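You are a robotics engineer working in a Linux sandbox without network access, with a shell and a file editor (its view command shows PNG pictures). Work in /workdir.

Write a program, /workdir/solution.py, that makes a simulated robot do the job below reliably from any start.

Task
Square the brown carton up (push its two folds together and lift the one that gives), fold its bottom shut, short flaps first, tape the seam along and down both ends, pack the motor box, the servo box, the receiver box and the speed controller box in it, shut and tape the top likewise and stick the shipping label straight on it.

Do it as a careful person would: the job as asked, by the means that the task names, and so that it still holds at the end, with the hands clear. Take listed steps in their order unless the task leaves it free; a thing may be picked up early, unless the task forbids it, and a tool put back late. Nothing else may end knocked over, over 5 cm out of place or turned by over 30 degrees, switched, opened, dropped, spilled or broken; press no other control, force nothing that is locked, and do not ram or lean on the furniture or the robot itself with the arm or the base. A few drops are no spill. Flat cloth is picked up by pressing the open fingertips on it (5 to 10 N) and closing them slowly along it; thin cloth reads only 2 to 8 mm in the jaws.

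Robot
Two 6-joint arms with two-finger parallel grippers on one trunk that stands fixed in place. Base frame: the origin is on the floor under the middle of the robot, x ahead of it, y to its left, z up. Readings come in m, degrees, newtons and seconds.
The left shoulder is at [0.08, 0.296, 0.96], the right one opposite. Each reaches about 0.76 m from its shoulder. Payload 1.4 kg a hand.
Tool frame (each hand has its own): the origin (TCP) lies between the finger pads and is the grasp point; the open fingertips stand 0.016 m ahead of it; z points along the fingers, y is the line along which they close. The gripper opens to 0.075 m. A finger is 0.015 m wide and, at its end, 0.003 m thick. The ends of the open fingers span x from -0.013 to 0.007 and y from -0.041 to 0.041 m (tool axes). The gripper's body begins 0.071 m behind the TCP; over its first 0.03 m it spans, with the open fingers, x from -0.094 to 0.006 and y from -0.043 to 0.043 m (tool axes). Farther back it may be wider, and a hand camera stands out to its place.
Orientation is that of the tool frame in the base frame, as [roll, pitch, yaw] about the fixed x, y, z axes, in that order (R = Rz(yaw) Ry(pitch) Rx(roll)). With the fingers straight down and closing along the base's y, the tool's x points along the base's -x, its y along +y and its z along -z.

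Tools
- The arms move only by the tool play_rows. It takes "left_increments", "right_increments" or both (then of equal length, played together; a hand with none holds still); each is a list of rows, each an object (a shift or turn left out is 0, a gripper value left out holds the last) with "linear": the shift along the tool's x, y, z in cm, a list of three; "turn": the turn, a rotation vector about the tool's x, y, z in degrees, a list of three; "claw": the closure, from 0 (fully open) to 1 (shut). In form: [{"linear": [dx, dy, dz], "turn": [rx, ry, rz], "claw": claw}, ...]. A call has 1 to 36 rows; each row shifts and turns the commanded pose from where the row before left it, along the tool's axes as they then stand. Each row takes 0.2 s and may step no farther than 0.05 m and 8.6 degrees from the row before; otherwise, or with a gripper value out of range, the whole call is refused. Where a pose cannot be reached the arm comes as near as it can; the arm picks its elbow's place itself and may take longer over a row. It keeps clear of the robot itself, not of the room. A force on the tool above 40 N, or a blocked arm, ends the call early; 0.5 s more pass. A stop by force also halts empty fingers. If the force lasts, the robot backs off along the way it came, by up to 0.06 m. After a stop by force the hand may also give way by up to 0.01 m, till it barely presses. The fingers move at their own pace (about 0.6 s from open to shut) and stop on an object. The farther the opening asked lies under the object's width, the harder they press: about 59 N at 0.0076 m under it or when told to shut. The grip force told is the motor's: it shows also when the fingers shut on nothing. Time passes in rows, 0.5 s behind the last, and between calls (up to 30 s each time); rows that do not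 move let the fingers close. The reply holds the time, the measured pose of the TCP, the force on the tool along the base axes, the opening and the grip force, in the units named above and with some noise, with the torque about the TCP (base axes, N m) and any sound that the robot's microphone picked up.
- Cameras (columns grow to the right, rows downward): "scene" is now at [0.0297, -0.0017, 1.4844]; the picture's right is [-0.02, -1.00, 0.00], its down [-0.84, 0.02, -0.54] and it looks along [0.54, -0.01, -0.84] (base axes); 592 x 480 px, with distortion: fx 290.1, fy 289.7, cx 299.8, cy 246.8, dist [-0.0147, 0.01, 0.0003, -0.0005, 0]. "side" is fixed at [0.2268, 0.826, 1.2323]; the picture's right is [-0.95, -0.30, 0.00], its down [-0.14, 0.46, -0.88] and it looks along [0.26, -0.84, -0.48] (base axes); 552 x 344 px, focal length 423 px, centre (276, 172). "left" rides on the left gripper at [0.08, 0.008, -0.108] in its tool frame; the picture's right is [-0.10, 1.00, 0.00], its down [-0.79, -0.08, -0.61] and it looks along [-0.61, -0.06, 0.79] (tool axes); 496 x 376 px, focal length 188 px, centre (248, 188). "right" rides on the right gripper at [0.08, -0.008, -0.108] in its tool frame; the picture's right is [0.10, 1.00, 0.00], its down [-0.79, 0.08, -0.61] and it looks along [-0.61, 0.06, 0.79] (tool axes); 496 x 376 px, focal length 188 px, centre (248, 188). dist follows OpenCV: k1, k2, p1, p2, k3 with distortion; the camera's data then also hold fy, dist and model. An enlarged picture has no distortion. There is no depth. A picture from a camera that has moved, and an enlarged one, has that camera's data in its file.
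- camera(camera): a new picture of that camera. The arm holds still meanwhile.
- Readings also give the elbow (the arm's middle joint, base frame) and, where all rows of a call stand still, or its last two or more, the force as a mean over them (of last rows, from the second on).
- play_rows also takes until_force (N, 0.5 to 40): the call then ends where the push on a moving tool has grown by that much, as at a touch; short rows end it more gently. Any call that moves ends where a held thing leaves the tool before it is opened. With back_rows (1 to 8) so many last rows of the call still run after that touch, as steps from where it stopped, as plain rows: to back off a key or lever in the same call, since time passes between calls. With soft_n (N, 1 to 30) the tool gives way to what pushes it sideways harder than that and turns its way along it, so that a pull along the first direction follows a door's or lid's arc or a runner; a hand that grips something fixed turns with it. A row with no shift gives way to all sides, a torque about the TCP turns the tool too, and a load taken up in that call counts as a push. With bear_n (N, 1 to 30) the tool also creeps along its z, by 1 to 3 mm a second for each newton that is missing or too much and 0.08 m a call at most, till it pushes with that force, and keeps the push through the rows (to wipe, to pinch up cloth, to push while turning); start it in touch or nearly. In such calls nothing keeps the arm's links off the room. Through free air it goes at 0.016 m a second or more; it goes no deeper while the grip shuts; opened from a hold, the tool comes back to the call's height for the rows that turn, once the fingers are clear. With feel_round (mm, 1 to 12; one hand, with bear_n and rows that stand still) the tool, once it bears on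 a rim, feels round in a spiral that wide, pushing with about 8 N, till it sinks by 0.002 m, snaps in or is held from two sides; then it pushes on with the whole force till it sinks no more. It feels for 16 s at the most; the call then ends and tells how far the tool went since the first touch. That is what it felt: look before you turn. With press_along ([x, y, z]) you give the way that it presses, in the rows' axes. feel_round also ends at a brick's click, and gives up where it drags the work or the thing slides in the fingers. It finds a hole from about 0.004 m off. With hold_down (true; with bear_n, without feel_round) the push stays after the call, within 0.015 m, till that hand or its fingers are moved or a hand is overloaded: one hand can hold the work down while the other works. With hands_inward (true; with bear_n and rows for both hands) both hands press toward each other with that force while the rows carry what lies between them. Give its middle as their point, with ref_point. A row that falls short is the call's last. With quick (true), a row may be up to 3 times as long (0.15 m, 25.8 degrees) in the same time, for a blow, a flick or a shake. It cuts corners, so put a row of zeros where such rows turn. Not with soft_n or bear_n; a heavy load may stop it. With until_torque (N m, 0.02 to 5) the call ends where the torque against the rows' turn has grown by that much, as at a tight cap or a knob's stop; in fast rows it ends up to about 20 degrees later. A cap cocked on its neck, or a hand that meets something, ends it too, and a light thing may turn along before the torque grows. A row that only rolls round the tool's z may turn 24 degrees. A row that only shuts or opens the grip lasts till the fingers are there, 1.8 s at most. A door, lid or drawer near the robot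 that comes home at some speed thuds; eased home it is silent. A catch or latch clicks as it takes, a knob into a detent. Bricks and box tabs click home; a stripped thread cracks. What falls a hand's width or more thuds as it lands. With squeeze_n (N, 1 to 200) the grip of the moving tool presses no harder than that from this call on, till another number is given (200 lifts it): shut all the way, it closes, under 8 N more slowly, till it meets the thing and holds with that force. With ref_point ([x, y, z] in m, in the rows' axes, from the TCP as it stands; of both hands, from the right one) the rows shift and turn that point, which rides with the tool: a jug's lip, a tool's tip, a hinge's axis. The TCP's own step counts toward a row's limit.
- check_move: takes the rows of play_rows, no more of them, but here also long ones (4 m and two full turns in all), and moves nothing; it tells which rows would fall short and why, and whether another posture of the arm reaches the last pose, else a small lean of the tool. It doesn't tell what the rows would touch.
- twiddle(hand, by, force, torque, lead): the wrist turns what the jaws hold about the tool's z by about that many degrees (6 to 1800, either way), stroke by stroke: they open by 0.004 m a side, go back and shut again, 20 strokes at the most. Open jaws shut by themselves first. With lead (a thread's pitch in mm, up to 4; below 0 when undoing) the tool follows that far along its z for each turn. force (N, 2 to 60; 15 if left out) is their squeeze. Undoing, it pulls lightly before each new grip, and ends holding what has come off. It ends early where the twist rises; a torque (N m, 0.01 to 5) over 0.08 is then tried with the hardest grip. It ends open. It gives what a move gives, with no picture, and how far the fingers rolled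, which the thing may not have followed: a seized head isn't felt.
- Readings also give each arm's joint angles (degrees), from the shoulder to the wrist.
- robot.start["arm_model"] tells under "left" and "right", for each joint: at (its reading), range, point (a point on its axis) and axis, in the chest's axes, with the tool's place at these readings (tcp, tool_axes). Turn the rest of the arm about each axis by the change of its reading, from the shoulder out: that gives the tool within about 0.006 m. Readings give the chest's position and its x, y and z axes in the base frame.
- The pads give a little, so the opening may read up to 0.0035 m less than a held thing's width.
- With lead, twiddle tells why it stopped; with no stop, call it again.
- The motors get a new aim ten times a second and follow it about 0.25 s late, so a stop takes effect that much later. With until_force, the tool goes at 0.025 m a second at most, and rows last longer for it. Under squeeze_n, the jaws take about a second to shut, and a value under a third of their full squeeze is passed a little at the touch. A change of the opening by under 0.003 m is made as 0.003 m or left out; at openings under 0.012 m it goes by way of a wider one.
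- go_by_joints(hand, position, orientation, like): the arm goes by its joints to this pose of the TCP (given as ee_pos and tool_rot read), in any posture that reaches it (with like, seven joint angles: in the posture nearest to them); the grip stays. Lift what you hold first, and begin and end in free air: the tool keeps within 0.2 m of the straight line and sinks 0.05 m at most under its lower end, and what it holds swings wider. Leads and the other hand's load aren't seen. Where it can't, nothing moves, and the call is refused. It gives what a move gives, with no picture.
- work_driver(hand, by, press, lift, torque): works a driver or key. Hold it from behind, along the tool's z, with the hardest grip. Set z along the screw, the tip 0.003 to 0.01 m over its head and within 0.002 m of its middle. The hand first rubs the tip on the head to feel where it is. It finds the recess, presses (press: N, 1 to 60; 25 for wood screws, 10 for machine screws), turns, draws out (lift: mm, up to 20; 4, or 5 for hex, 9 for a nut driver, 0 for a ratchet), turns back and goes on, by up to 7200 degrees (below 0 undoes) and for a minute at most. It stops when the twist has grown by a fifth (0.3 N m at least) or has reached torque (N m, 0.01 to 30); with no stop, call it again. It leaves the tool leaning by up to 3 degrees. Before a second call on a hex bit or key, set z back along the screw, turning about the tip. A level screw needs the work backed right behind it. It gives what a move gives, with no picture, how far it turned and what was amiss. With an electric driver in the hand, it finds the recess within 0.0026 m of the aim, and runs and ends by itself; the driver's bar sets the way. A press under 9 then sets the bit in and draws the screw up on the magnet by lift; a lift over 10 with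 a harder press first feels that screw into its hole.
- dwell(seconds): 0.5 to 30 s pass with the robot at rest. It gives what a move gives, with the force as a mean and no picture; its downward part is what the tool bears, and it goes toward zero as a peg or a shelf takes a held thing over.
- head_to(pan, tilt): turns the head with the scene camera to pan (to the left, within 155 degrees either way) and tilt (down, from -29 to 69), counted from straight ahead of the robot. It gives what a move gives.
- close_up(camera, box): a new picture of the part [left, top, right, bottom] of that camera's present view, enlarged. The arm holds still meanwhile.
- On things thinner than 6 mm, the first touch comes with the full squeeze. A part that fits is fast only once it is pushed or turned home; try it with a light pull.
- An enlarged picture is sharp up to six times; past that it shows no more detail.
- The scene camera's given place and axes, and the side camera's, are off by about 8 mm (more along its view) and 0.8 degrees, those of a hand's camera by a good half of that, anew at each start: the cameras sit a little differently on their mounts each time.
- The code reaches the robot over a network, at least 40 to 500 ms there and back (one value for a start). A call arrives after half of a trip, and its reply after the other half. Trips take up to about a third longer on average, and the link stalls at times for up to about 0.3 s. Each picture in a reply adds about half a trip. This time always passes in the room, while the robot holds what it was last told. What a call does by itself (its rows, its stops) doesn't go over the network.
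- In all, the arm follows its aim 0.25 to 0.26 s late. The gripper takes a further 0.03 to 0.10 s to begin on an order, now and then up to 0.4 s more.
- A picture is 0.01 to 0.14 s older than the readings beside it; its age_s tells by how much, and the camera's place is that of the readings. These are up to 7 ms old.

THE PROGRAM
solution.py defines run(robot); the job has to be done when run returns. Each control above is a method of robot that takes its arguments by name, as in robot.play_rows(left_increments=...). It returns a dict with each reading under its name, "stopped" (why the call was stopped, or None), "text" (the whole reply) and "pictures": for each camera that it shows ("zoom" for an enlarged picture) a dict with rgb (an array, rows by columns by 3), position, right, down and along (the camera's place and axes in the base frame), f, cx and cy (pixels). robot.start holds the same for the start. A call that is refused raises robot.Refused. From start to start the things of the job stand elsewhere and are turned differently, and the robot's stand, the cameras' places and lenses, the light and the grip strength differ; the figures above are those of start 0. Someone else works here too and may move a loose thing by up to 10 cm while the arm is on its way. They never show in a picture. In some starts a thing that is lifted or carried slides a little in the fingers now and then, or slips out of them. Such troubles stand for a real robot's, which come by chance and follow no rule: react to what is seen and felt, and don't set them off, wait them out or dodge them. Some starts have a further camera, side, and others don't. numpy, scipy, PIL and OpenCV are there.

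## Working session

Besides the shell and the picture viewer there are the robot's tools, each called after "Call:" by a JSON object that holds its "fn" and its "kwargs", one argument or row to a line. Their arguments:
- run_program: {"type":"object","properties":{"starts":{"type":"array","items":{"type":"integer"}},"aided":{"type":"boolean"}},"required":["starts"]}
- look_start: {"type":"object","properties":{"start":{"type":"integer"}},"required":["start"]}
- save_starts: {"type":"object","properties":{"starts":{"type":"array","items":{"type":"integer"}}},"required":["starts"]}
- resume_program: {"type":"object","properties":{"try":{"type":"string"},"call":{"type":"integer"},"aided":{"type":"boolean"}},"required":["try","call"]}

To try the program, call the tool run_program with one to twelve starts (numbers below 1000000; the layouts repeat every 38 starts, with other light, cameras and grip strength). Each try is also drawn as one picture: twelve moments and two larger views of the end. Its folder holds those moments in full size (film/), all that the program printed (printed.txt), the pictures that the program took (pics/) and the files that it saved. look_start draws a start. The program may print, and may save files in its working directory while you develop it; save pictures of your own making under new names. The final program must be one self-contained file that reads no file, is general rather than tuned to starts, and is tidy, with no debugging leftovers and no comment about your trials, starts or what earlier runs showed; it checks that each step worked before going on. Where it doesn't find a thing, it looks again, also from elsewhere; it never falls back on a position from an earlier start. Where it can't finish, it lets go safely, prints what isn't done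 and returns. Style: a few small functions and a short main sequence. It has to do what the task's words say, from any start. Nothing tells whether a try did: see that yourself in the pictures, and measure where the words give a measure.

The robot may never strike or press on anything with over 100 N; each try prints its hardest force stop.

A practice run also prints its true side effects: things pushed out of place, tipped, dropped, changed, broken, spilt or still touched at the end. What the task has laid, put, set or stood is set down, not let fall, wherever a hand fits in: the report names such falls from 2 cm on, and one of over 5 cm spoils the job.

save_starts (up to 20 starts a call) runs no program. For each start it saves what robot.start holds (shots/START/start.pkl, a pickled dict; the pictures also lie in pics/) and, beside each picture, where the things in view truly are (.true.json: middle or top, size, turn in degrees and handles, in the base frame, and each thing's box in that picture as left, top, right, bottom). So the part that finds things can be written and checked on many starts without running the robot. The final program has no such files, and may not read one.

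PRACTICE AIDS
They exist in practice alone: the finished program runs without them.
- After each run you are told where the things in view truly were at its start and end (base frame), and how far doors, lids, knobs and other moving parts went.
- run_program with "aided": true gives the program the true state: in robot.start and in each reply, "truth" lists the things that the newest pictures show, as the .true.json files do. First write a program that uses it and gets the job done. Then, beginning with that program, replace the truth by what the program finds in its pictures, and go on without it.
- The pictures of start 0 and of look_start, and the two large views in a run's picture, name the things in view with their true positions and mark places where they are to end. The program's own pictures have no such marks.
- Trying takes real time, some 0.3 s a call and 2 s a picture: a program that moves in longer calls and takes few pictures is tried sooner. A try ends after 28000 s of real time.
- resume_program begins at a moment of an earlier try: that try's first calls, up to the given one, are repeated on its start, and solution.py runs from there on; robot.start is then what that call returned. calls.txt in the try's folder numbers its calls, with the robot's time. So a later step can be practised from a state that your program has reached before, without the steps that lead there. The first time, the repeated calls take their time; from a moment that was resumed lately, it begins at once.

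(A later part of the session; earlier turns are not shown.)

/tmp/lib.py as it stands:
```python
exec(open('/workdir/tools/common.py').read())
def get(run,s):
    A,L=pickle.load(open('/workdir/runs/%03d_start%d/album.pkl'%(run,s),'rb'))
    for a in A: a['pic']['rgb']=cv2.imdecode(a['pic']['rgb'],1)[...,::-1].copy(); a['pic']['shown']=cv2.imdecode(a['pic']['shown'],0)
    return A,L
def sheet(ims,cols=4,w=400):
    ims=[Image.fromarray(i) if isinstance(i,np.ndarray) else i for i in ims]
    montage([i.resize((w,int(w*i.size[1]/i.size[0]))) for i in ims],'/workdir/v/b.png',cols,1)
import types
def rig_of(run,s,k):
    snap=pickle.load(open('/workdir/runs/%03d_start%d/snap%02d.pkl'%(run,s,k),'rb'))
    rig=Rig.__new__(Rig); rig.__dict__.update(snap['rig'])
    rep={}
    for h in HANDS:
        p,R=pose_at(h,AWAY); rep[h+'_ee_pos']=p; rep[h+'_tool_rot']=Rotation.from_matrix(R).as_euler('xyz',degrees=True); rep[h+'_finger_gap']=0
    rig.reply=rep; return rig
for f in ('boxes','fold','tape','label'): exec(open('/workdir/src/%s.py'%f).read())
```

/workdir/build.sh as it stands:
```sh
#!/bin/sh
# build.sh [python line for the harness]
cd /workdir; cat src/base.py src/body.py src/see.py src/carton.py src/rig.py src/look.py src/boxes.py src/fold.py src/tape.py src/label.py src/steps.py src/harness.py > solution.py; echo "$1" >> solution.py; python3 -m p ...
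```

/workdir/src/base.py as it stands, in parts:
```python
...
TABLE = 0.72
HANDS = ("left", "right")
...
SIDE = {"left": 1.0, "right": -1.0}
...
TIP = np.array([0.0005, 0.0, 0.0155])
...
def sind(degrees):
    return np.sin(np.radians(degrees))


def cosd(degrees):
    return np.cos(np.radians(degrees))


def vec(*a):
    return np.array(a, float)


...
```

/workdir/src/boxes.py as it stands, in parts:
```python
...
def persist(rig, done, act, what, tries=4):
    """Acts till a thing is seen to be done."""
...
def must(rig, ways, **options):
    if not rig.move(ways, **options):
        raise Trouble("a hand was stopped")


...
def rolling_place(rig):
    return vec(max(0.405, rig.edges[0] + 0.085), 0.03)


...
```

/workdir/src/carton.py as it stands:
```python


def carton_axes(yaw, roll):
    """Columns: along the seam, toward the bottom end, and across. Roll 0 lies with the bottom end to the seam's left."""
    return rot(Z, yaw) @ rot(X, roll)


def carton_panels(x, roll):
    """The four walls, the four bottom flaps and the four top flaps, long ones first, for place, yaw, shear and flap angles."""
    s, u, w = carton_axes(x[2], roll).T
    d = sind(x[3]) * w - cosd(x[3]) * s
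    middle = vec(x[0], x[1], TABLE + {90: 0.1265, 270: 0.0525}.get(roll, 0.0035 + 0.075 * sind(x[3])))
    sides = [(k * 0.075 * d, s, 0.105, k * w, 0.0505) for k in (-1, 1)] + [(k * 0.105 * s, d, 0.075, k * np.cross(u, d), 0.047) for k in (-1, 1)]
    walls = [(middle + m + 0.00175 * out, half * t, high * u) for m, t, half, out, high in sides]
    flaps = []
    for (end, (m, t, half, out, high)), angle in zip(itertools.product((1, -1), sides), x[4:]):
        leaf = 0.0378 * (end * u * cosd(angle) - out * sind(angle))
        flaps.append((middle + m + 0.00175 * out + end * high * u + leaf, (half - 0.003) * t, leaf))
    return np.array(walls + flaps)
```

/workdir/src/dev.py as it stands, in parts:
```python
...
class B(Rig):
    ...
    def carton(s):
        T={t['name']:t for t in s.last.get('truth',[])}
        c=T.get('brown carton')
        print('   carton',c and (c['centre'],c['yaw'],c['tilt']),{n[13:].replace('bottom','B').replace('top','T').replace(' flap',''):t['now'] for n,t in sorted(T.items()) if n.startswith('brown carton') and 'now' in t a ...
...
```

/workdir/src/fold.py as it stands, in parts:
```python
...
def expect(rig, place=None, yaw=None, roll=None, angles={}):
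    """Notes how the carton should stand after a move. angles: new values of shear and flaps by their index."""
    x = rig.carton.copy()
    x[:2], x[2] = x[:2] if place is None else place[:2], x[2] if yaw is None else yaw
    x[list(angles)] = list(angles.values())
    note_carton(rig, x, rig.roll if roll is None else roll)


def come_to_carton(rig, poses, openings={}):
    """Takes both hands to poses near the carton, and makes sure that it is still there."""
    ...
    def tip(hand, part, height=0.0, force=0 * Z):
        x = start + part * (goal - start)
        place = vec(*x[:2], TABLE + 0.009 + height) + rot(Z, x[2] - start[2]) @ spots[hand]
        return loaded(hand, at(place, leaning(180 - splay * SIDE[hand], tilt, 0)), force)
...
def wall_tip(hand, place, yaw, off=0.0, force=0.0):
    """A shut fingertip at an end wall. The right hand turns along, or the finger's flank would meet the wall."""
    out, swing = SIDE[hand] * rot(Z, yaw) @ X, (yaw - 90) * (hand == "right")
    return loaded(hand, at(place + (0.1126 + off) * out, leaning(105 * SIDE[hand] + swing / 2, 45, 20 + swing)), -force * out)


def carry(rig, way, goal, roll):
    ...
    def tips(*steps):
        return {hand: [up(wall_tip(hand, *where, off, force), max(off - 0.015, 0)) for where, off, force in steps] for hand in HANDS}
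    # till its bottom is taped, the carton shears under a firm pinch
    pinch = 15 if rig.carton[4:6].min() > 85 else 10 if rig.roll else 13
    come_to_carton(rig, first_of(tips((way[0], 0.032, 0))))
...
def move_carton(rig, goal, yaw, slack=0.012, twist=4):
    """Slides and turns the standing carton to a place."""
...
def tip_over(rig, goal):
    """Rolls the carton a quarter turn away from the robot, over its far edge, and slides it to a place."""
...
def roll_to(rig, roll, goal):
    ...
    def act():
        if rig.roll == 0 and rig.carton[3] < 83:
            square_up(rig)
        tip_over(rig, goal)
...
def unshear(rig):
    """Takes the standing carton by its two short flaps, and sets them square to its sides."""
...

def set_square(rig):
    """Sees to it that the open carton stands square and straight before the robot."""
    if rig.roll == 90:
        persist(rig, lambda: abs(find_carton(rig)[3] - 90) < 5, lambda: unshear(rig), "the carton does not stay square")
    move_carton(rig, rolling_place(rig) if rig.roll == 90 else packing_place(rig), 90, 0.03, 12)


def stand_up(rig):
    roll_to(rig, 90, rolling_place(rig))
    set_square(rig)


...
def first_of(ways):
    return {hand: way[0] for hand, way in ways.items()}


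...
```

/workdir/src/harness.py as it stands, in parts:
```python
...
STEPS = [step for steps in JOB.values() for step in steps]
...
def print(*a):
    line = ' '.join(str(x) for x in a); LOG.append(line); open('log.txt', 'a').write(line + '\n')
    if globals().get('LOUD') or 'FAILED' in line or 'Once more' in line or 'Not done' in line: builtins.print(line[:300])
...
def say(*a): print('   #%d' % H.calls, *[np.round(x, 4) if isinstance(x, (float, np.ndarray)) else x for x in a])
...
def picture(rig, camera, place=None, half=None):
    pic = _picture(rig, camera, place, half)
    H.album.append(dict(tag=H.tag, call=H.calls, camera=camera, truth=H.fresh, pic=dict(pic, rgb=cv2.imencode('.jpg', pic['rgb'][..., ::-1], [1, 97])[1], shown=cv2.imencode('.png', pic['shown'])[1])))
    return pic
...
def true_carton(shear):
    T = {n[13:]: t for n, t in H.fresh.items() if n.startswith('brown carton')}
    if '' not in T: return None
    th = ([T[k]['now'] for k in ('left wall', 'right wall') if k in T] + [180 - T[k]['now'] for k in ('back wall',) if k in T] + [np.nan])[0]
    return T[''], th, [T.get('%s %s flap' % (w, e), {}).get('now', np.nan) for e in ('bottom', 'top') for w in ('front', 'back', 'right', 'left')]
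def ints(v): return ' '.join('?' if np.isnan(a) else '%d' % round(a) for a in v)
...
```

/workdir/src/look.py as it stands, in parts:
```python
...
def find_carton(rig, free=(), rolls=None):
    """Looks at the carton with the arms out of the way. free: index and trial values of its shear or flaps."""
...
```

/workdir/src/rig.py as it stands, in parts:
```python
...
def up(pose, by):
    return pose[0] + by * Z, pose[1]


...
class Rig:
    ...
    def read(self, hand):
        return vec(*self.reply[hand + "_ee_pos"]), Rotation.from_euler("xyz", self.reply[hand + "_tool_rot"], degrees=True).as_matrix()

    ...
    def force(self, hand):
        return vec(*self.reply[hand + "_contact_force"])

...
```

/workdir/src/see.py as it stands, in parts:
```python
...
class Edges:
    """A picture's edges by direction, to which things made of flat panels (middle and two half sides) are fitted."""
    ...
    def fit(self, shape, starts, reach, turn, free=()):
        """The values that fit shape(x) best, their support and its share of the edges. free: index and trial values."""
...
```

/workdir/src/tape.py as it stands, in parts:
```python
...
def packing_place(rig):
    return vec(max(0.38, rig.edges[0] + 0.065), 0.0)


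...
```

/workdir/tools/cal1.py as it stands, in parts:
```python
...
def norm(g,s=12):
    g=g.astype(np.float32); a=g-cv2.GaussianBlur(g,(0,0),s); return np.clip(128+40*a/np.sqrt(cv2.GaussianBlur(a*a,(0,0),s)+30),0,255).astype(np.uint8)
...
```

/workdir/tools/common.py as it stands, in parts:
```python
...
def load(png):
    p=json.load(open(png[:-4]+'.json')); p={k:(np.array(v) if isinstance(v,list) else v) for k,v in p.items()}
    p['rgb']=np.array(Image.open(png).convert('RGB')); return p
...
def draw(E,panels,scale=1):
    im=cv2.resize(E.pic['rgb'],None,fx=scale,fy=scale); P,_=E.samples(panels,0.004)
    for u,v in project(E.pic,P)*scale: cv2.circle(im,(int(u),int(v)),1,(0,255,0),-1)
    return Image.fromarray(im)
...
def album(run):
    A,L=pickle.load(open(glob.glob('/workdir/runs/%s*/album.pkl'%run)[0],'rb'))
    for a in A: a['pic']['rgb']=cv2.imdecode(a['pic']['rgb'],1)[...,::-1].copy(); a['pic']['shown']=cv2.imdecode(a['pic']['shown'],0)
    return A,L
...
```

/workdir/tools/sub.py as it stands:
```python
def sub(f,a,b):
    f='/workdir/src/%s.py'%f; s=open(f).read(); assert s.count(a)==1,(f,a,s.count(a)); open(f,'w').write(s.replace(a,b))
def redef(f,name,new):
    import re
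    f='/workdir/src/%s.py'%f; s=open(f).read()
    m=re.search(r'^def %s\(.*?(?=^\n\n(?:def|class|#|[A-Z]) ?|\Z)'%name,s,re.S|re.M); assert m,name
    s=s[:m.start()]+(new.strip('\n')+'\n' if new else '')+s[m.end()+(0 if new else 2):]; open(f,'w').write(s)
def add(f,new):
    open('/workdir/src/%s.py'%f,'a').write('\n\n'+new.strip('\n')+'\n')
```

View /workdir/v/b.png

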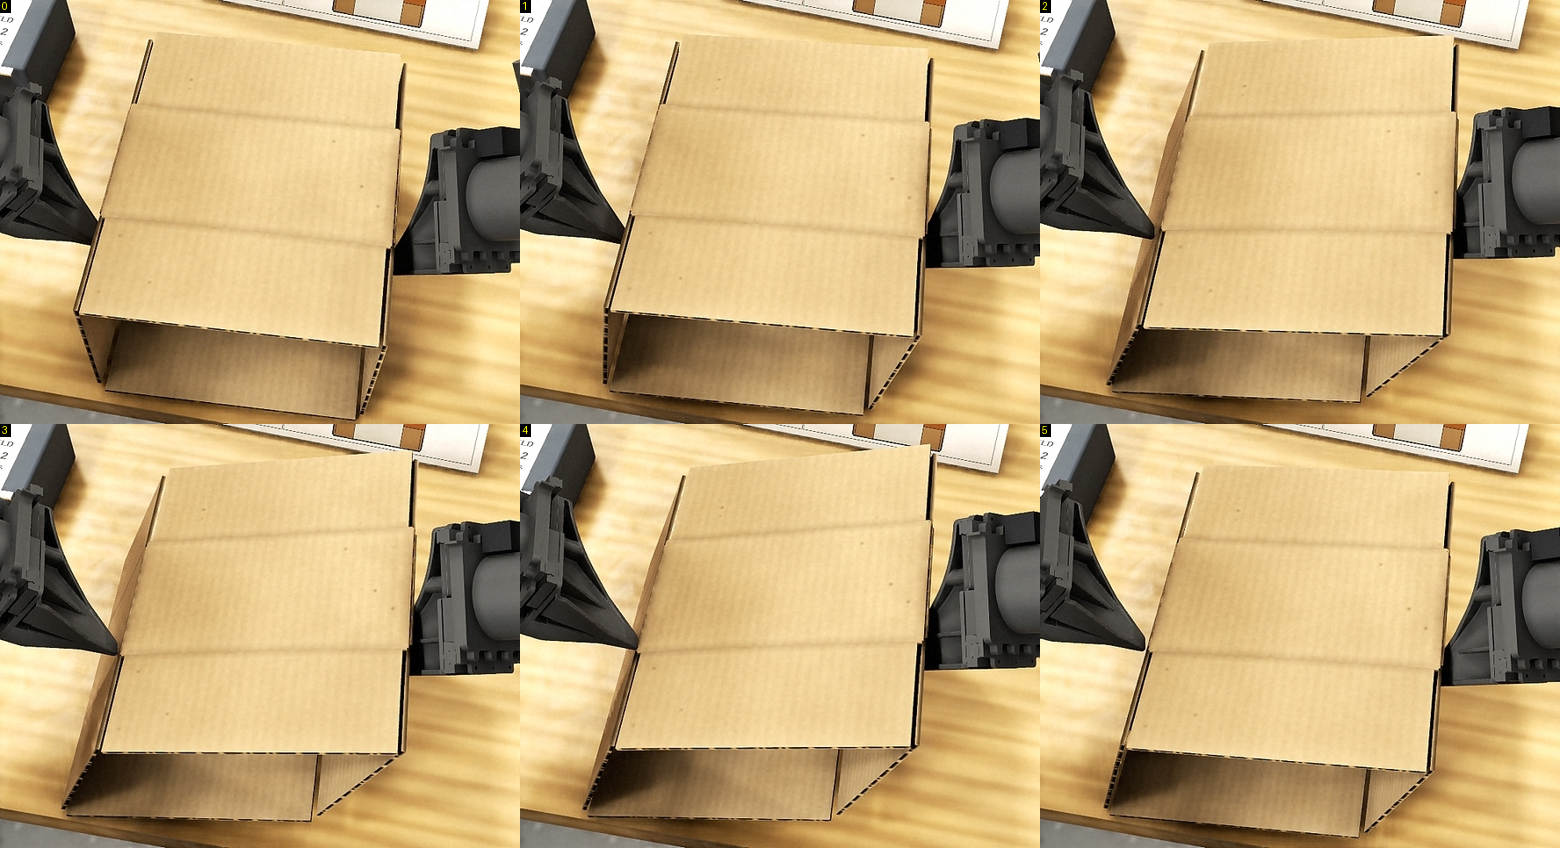

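```bash
cd /workdir; cat > /tmp/x.py <<'E'
RESUME=(110,14,4); LOUD=1
def carry(rig, way, goal, roll):
    def tips(*steps):
        return {hand: [up(wall_tip(hand, *where, off, force), max(off - 0.015, 0) - SIDE[hand] * BIAS / 2) for where, off, force in steps] for hand in HANDS}
    def show():
        rig.picture("scene", vec(0.39, 0.11, 0.82), 0.25); t = true_carton(90)
        say(*[x for h in HANDS for x in (h[0], ints(1000 * rig.tip(h)), 'F', ints(rig.force(h)))], t and (ints(1000 * vec(*t[0]['centre'])), t[0]['yaw'], t[1], ints(t[2])))
    pinch = PINCH
    come_to_carton(rig, first_of(tips((way[0], 0.032, 0))))
    must(rig, tips((way[0], 0.012, 0), (way[0], -0.002, 0), (way[0], 0, pinch)), step=0.006)
    must(rig, tips((way[1], 0, pinch)), step=SPEED / 2)
    say(*[x for h in HANDS for x in (h[0], ints(1000 * rig.tip(h)), 'F', ints(rig.force(h)))])
    if np.linalg.norm(rig.tip("left") - rig.tip("right")) > 0.203:
        expect(rig, goal, way[-1][1], roll)
    else:
        way = way[:1] * 3
    must(rig, tips(*[(where, 0, pinch) for where in way[2:]], (way[-1], 0, 0), (way[-1], 0.025, 0)), step=SPEED)
def expt(rig):
    tip_over(rig, rolling_place(rig)); find_carton(rig, rolls=[0, 90])
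STEPS[4] = expt; LAST = 5
E
./build.sh "$(cat /tmp/x.py; echo 'PINCH=9; BIAS=0.0; SPEED=0.02')"
```

```text
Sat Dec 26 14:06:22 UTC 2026
```

Call:
{"fn": "resume_program", "kwargs": {
  "try": "110_start14",
  "call": 247,
  "aided": true
}}

```text
start 14: the program ran to its end; ended at 507 s after 10 calls; force stops 0; side effects: none; picture: runs/117_start14/film.png
truly, at the start (base frame, m): brown carton middle [0.48, 0.169, 0.722], turned -85.0 degrees; motor box middle [0.452, -0.309, 0.739], turned 126.0 degrees; brown carton inside top [0.436, 0.165, 0.798], turned -85.0 degrees; servo box middle [0.349, -0.3, 0.735], turned -77.0 degrees; receiver box middle [0.509, -0.15, 0.732], turned 32.0 degrees; speed controller box middle [0.398, -0.151, 0.734], turned -84.0 degrees; shipping label middle [0.544, 0.407, 0.795], turned -91.0 degrees; hexacopter third motor middle [0.462, -0.669, 1.048], turned to -0.0 degrees (shut 0.0, open 360.0); red tape gun middle [0.48, 0.601, 0.749], turned 23.0 degrees; label feeder middle [0.57, 0.406, 0.757], turned -91.0 degrees; near folding arm middle [0.516, -0.692, 1.194], turned to -0.0 degrees (shut 0.0, open 74.0); brown carton left bottom flap middle [0.393, 0.192, 0.728], turned to 0.0 degrees (shut 90.0, open 0.0); brown carton front bottom flap middle [0.392, 0.162, 0.722], turned to 0.0 degrees (shut 90.0, open 0.0); brown carton left wall middle [0.478, 0.199, 0.728], turned to 2.0 degrees (shut 90.0, open 0.0)
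truly, at the end (base frame, m): brown carton middle [0.382, 0.122, 0.722], turned -89.0 degrees; motor box middle [0.367, -0.387, 0.739], turned -167.0 degrees; brown carton inside top [0.338, 0.121, 0.798], turned -89.0 degrees; servo box middle [0.303, -0.314, 0.735], turned -2.0 degrees; receiver box middle [0.448, -0.334, 0.732], turned -34.0 degrees; speed controller box middle [0.545, -0.329, 0.734], turned -63.0 degrees; shipping label middle [0.544, 0.407, 0.795], turned -91.0 degrees; hexacopter third motor middle [0.462, -0.669, 1.048], turned to -0.0 degrees (shut 0.0, open 360.0)
truly, parts that move: hexacopter third motor turns from 0 (shut) to 360 (open) degrees: -0 at the start, -0 to -0 on the way, -0 at the end; near folding arm turns from 0 (shut) to 74 (open) degrees: -0 at the start, -0 to -0 on the way, -0 at the end; brown carton left bottom flap turns from 90 (shut) to 0 (open) degrees: 0 at the start, 0 to 0 on the way, -0 at the end; brown carton front bottom flap turns from 90 (shut) to 0 (open) degrees: 0 at the start, 0 to 0.2 on the way, 0.2 at the end; brown carton left wall turns from 90 (shut) to 0 (open) degrees: 2 at the start, 2 to 135 on the way, 76 at the end; brown carton back wall turns from 90 (shut) to 0 (open) degrees: 178 at the start, 45 to 178 on the way, 104 at the end; brown carton front top flap turns from 90 (shut) to 0 (open) degrees: 0 at the start, 0 to 0.3 on the way, 0.3 at the end; brown carton left top flap turns from 90 (shut) to 0 (open) degrees: 0 at the start, 0 to 0 on the way, -0 at the end
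   #252 l 350 205 862 F 0 2 -2 r 359 -1 863 F 0 0 -5
   #256 carton r0 382 87 91 90 |  s0.11 err 1 -35 0 0 ?
   #257 carton r0 382 89 91 88 |  s0.13 err 0 -30 0 0 ?
== 5 expt done: call 257, clock 503, cpu 28
```

```bash
cd /workdir; cat > /tmp/e.py <<'E'
exec(open('/workdir/tools/sub.py').read())
redef('look','fit_carton','''
def fit_carton(rig, edges, reach, turn, free=(), rolls=None):
    """How well the carton's edges are borne out, with its values and roll, for the best fit near those expected."""
    def moved(x, roll, way):
        # a lying carton is fitted by its upper wall, which is best seen, so that this stays in place as the shear is tried
        return np.r_[x[:2] + way * (roll == 0) * 0.075 * cosd(x[3]) * vec(cosd(x[2]), sind(x[2])), x[2:]]
    fits = []
    for roll in rolls or [rig.roll]:
        starts = [rig.carton.copy() for _ in range(4 if free else 1)]
        for (index, values), k in itertools.product(free, (1, 2, 3)):
            starts[k][index] = values[(len(values) - 1) * (k - 1) * 2 // 5]
        x, score, share = edges.fit(lambda x: carton_panels(moved(x, roll, 1), roll), [moved(x, roll, -1) for x in starts], reach, turn, free)
        fits.append((score, share, moved(x, roll, 1), roll))
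    return max(fits, key=lambda f: f[0])[1:]
''')
E
python3 /tmp/e.py; ./build.sh "$(cat /tmp/x.py; echo 'PINCH=13; BIAS=0.006; SPEED=0.012')"
```

```text
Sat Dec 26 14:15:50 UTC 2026
```

Call:
{"fn": "resume_program", "kwargs": {
  "try": "110_start14",
  "call": 247,
  "aided": true
}}

```text
start 14: the program ran to its end; ended at 507 s after 9 calls; force stops 0; side effects: none; picture: runs/118_start14/film.png
truly, at the start (base frame, m): brown carton middle [0.48, 0.169, 0.722], turned -85.0 degrees; motor box middle [0.452, -0.309, 0.739], turned 126.0 degrees; brown carton inside top [0.436, 0.165, 0.798], turned -85.0 degrees; servo box middle [0.349, -0.3, 0.735], turned -77.0 degrees; receiver box middle [0.509, -0.15, 0.732], turned 32.0 degrees; speed controller box middle [0.398, -0.151, 0.734], turned -84.0 degrees; shipping label middle [0.544, 0.407, 0.795], turned -91.0 degrees; hexacopter third motor middle [0.462, -0.669, 1.048], turned to -0.0 degrees (shut 0.0, open 360.0); red tape gun middle [0.48, 0.601, 0.749], turned 23.0 degrees; label feeder middle [0.57, 0.406, 0.757], turned -91.0 degrees; near folding arm middle [0.516, -0.692, 1.194], turned to -0.0 degrees (shut 0.0, open 74.0); brown carton left bottom flap middle [0.393, 0.192, 0.728], turned to 0.0 degrees (shut 90.0, open 0.0); brown carton front bottom flap middle [0.392, 0.162, 0.722], turned to 0.0 degrees (shut 90.0, open 0.0); brown carton left wall middle [0.478, 0.199, 0.728], turned to 2.0 degrees (shut 90.0, open 0.0)
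truly, at the end (base frame, m): brown carton middle [0.324, 0.014, 0.846], turned -90.0 degrees; motor box middle [0.367, -0.387, 0.739], turned -167.0 degrees; brown carton inside top [0.4, 0.014, 0.891], turned -90.0 degrees; servo box middle [0.303, -0.314, 0.735], turned -2.0 degrees; receiver box middle [0.448, -0.334, 0.732], turned -34.0 degrees; speed controller box middle [0.545, -0.329, 0.734], turned -63.0 degrees; shipping label middle [0.544, 0.407, 0.795], turned -91.0 degrees; hexacopter third motor middle [0.462, -0.669, 1.048], turned to -0.0 degrees (shut 0.0, open 360.0)
truly, parts that move: hexacopter third motor turns from 0 (shut) to 360 (open) degrees: -0 at the start, -0 to -0 on the way, -0 at the end; near folding arm turns from 0 (shut) to 74 (open) degrees: -0 at the start, -0 to -0 on the way, -0 at the end; brown carton left bottom flap turns from 90 (shut) to 0 (open) degrees: 0 at the start, 0 to 0 on the way, 0 at the end; brown carton front bottom flap turns from 90 (shut) to 0 (open) degrees: 0 at the start, 0 to 0.1 on the way, 0.1 at the end; brown carton left wall turns from 90 (shut) to 0 (open) degrees: 2 at the start, 2 to 97 on the way, 97 at the end; brown carton right wall turns from 90 (shut) to 0 (open) degrees: 86.3 at the start, 86.3 to 97 on the way, 97 at the end; brown carton right bottom flap turns from 90 (shut) to 0 (open) degrees: 0.1 at the start, 0.1 to 0.1 on the way, 0.1 at the end; brown carton right top flap turns from 90 (shut) to 0 (open) degrees: 0 at the start, 0 to 0 on the way, 0 at the end
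   #252 l 348 209 854 F -2 10 -1 r 361 -6 863 F 1 -9 -2
   #256 carton r90 399 24 89 98 |  s0.12 err -1 1 1 -1 ?
== 5 expt done: call 256, clock 506, cpu 5
```

```bash
cd /workdir; cat > /tmp/a.py <<'E'
exec(open('/tmp/lib.py').read())
import glob,re
for d in sorted(glob.glob('runs/1[01]*_start*'))+sorted(glob.glob('runs/09*_start*')):
    try: A,L=pickle.load(open(d+'/album.pkl','rb'))
    except: continue
    M=[(c,m) for c,t,m in L.get('moves',[]) if t in('stand_up','expt') and len(m)==2]
    F=[(a['call'],a['fit'],a['true'],a['roll']) for a in A if 'fit' in a and a['args'][0]!=0.11]
    if len(M)<3: continue
    tip=lambda m,h:(m[h][1][0]+m[h][1][1]@TIP)
    c,m=M[0]; m2=M[1][1]
    b=[f for f in F if f[0]<c][-1:]; e=[f for f in F if f[0]>c][:1]
    fs=lambda f:'%d/%s'%(f[0][1][3],f[0][2] and '%.0f e%.0f'%(f[0][2][1],1000*(carton_panels(f[0][1],90 if f is e else 0)[0,0]-f[0][2][0]['centre'])[1])) if f else '-'
    print(d[5:],'before',fs(b),'dz',round(1000*(tip(m,'right')-tip(m,'left'))[2],1),round(1000*(tip(m2,'right')-tip(m2,'left'))[2],1),'dist',round(1000*np.linalg.norm(tip(m2,'right')-tip(m2,'left'))),'F',m['left'][2][1],m['right'][2][1],'after',fs(e))
E
python3 /tmp/a.py
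```

```text
100_start1 before 92/nan e2 dz 2.8 -0.9 dist 277 F 3.2 -0.5 after 78/nan e0
100_start3 before 84/nan e-0 dz 3.4 1.2 dist 278 F 6.1 -4.8 after 100/nan e-48
100_start4 before 86/nan e-6 dz 2.0 -0.3 dist 273 F 6.8 -2.9 after 84/nan e-47
109_start0 before 88/nan e-5 dz 2.8 1.6 dist 216 F 11.6 -7.7 after 90/nan e-1
109_start1 before 92/nan e2 dz 0.3 0.7 dist 215 F 6.7 -9.7 after 92/nan e0
109_start3 before 94/nan e-1 dz 1.0 3.1 dist 217 F 10.1 -11.9 after 90/nan e-1
109_start5 before 86/nan e-3 dz 3.1 4.9 dist 218 F 10.1 -9.4 after 82/nan e-3
110_start0 before 92/92 e-1 dz 1.2 1.2 dist 216 F 9.5 -7.7 after 88/nan e-1
110_start13 before 86/nan e17 dz 0.6 1.9 dist 215 F 9.3 -11.0 after 78/nan e1
110_start14 before 86/nan e1 dz 0.6 3.9 dist 192 F 5.6 -12.9 after 72/nan e-39
110_start2 before 84/nan e24 dz -0.9 -1.1 dist 216 F 9.0 -11.1 after 92/nan e-0
110_start6 before 92/None dz -1.4 0.7 dist 217 F 6.6 -10.2 after 92/nan e-2
110_start7 before 92/nan e-0 dz 1.0 0.8 dist 216 F 9.4 -8.5 after 94/nan e-1
116_start14 before - dz 2.8 1.9 dist 204 F 11.1 -7.9 after -
117_start14 before - dz 1.9 0.6 dist 206 F 5.4 -5.6 after 90/nan e-36
118_start14 before - dz 8.0 8.8 dist 216 F 6.4 -7.3 after 98/nan e1
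090_start9 before 92/nan e1 dz 6.0 1.7 dist 276 F 9.1 -7.7 after 94/None
```

```bash
cd /workdir; cat > /tmp/e.py <<'E'
exec(open('/workdir/tools/sub.py').read())
sub('fold','''        return {hand: [up(wall_tip(hand, *where, off, force), max(off - 0.015, 0)) for where, off, force in steps] for hand in HANDS}
    # till its bottom is taped, the carton shears under a firm pinch
''','''        return {hand: [up(wall_tip(hand, *where, off, force), max(off - 0.015, 0) - SIDE[hand] * bias / 2) for where, off, force in steps] for hand in HANDS}
    # till its bottom is taped, the carton shears under a firm pinch; a higher right fingertip keeps it from falling flat again
    bias = np.clip(0.002 + 0.0008 * (90 - rig.carton[3]), 0.002, 0.01) * (rig.roll == 0)
''')
sub('fold','''        if rig.roll == 0 and rig.carton[3] < 83:''','''        if rig.roll == 0 and rig.carton[3] < 73:''')
redef('fold','set_square','''
def set_square(rig):
    """Sees to it that the open carton stands square and straight before the robot."""
    def square():
        x = find_carton(rig)
        return abs(x[3] - 90) < 5 and abs(x[2] - 90) < 12 and np.linalg.norm(x[:2] - rolling_place(rig)) < 0.03
    if rig.roll == 90 and rig.carton[6:8].max() < 45:
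        persist(rig, square, lambda: unshear(rig), "the carton does not stay square")
    else:
        move_carton(rig, rolling_place(rig) if rig.roll == 90 else packing_place(rig), 90, 0.03, 12)
''')
E
python3 /tmp/e.py; ./build.sh "RESUME=(110,14,4); LOUD=1; LAST=6"
```

```text
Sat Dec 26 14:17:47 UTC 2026
```

Call:
{"fn": "resume_program", "kwargs": {
  "try": "117_start14",
  "call": 257,
  "aided": true
}}

```text
start 14: the program ran to its end; ended at 773 s after 50 calls; force stops 0; side effects: none; picture: runs/119_start14/film.png
truly, at the start (base frame, m): brown carton middle [0.48, 0.169, 0.722], turned -85.0 degrees; motor box middle [0.452, -0.309, 0.739], turned 126.0 degrees; brown carton inside top [0.436, 0.165, 0.798], turned -85.0 degrees; servo box middle [0.349, -0.3, 0.735], turned -77.0 degrees; receiver box middle [0.509, -0.15, 0.732], turned 32.0 degrees; speed controller box middle [0.398, -0.151, 0.734], turned -84.0 degrees; shipping label middle [0.544, 0.407, 0.795], turned -91.0 degrees; hexacopter third motor middle [0.462, -0.669, 1.048], turned to -0.0 degrees (shut 0.0, open 360.0); red tape gun middle [0.48, 0.601, 0.749], turned 23.0 degrees; label feeder middle [0.57, 0.406, 0.757], turned -91.0 degrees; near folding arm middle [0.516, -0.692, 1.194], turned to -0.0 degrees (shut 0.0, open 74.0); brown carton left bottom flap middle [0.393, 0.192, 0.728], turned to 0.0 degrees (shut 90.0, open 0.0); brown carton front bottom flap middle [0.392, 0.162, 0.722], turned to 0.0 degrees (shut 90.0, open 0.0); brown carton left wall middle [0.478, 0.199, 0.728], turned to 2.0 degrees (shut 90.0, open 0.0)
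truly, at the end (base frame, m): brown carton middle [0.325, 0.022, 0.846], turned -85.0 degrees; motor box middle [0.367, -0.387, 0.739], turned -167.0 degrees; brown carton inside top [0.401, 0.028, 0.891], turned -85.0 degrees; servo box middle [0.303, -0.314, 0.735], turned -2.0 degrees; receiver box middle [0.448, -0.334, 0.732], turned -34.0 degrees; speed controller box middle [0.545, -0.329, 0.734], turned -63.0 degrees; shipping label middle [0.544, 0.407, 0.795], turned -91.0 degrees; hexacopter third motor middle [0.462, -0.669, 1.048], turned to -0.0 degrees (shut 0.0, open 360.0)
truly, parts that move: hexacopter third motor turns from 0 (shut) to 360 (open) degrees: -0 at the start, -0 to -0 on the way, -0 at the end; near folding arm turns from 0 (shut) to 74 (open) degrees: -0 at the start, -0 to -0 on the way, -0 at the end; brown carton left bottom flap turns from 90 (shut) to 0 (open) degrees: 0 at the start, 0 to 144.1 on the way, 87.4 at the end; brown carton front bottom flap turns from 90 (shut) to 0 (open) degrees: 0 at the start, 0 to 2.2 on the way, 1.1 at the end; brown carton left wall turns from 90 (shut) to 0 (open) degrees: 2 at the start, 2 to 135 on the way, 89.5 at the end; brown carton right wall turns from 90 (shut) to 0 (open) degrees: 86.3 at the start, 51.6 to 135 on the way, 89.5 at the end; brown carton right bottom flap turns from 90 (shut) to 0 (open) degrees: 0.1 at the start, 0.1 to 145.9 on the way, 88.5 at the end; brown carton right top flap turns from 90 (shut) to 0 (open) degrees: 0 at the start, 0 to 0 on the way, 0 at the end
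   #248 carton r0 383 94 91 84 |  s0.13
   #257 carton r0 381 158 92 56 |  s0.14 err 0 2 0 -1 ? flaps ? ? ? 0 ? ? ? ?
   #258 carton r0 381 158 92 56 |  s0.15 err 1 2 0 -1 ? flaps ? ? ? 0 ? ? ? ?
   #259 carton r0 381 158 92 56 |  s0.14 err 1 2 0 -1 ? flaps ? ? ? 0 ? ? ? ?
   #265 carton r0 381 196 92 82 |  s0.11
   #266 carton r0 381 196 92 82 |  s0.11
   #272 carton r0 431 136 88 80 |  s-0.00 err 93 -22 0 24 ? flaps ? 0 ? 1 ? ? ? ?
   #273 carton r0 340 173 64 94 |  s0.13 err 0 -3 0 0 ? flaps ? 0 ? 1 ? ? ? ?
   #283 carton r90 403 28 94 90 |  s0.10 err 1 0 1 -1 ?
   #284 carton r90 403 28 95 90 |  s0.11 err 1 0 1 0 ?
== 5 stand_up done: call 284, clock 700, cpu 68
   #285 carton r90 403 28 94 90 | 0 3 s0.11 err 1 0 1 -1 ?
   #286 carton r90 403 28 94 90 |  s0.12 err 1 1 1 -1 ?
   #297 carton r90 402 28 94 90 | 90 90 s0.15 err 1 1 1 -1 ?
== 6 fold_short_flaps done: call 297, clock 772, cpu 14
```

```bash
cd /workdir; cat > /tmp/a.py <<'E'
exec(open('/tmp/lib.py').read())
ims=[]
for run,s,calls in ((119,14,(248,265)),(110,13,(179,)),(110,2,(221,222,223))):
    A,L=get(run,s)
    for a in A:
        if 'fit' in a and a['call'] in calls and a['roll']==0 and len(ims)<4:
            print(run,a['call'],a['fit'][:4],a['true'] and a['true'][0]['centre'])
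            e=Edges(a['pic'],vec(*a['fit'][:2],TABLE+0.05)); ims.append(draw(e,carton_panels(a['fit'],0),1))
sheet(ims,2,760)
E
python3 /tmp/a.py; grep -n "def draw" -A8 tools/common.py
```

```text
119 248 [ 0.3829  0.0945 90.8081 84.    ] None
119 265 [ 0.3813  0.1963 92.0612 82.    ] None
110 179 [ 0.3994  0.1282 83.9897 86.    ] [0.396, 0.116, 0.722]
110 221 [ 0.3652 -0.0068 95.6558 92.    ] [0.363, -0.012, 0.722]
19:def draw_balls(im,pic,Bs,col=(0,255,0)):
20-    uv=project(pic,Bs[:,:3]); z=(Bs[:,:3]-pic['position'])@pic['along']
21-    for (u,v),r,zz in zip(uv,Bs[:,3],z):
22-        if zz>0.03: cv2.circle(im,(int(u),int(v)),int(r*pic['f']/zz),col,1,cv2.LINE_AA)
23-
24-exec(open('/workdir/src/rig.py').read())
25-exec(open('/workdir/src/carton.py').read())
26:def draw(E,panels,scale=1):
27-    im=cv2.resize(E.pic['rgb'],None,fx=scale,fy=scale); P,_=E.samples(panels,0.004)
28-    for u,v in project(E.pic,P)*scale: cv2.circle(im,(int(u),int(v)),1,(0,255,0),-1)
29-    return Image.fromarray(im)
30-exec(open('/workdir/src/look.py').read())
31-def album(run):
32-    A,L=pickle.load(open(glob.glob('/workdir/runs/%s*/album.pkl'%run)[0],'rb'))
33-    for a in A: a['pic']['rgb']=cv2.imdecode(a['pic']['rgb'],1)[...,::-1].copy(); a['pic']['shown']=cv2.imdecode(a['pic']['shown'],0)
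34-    return A,L
```

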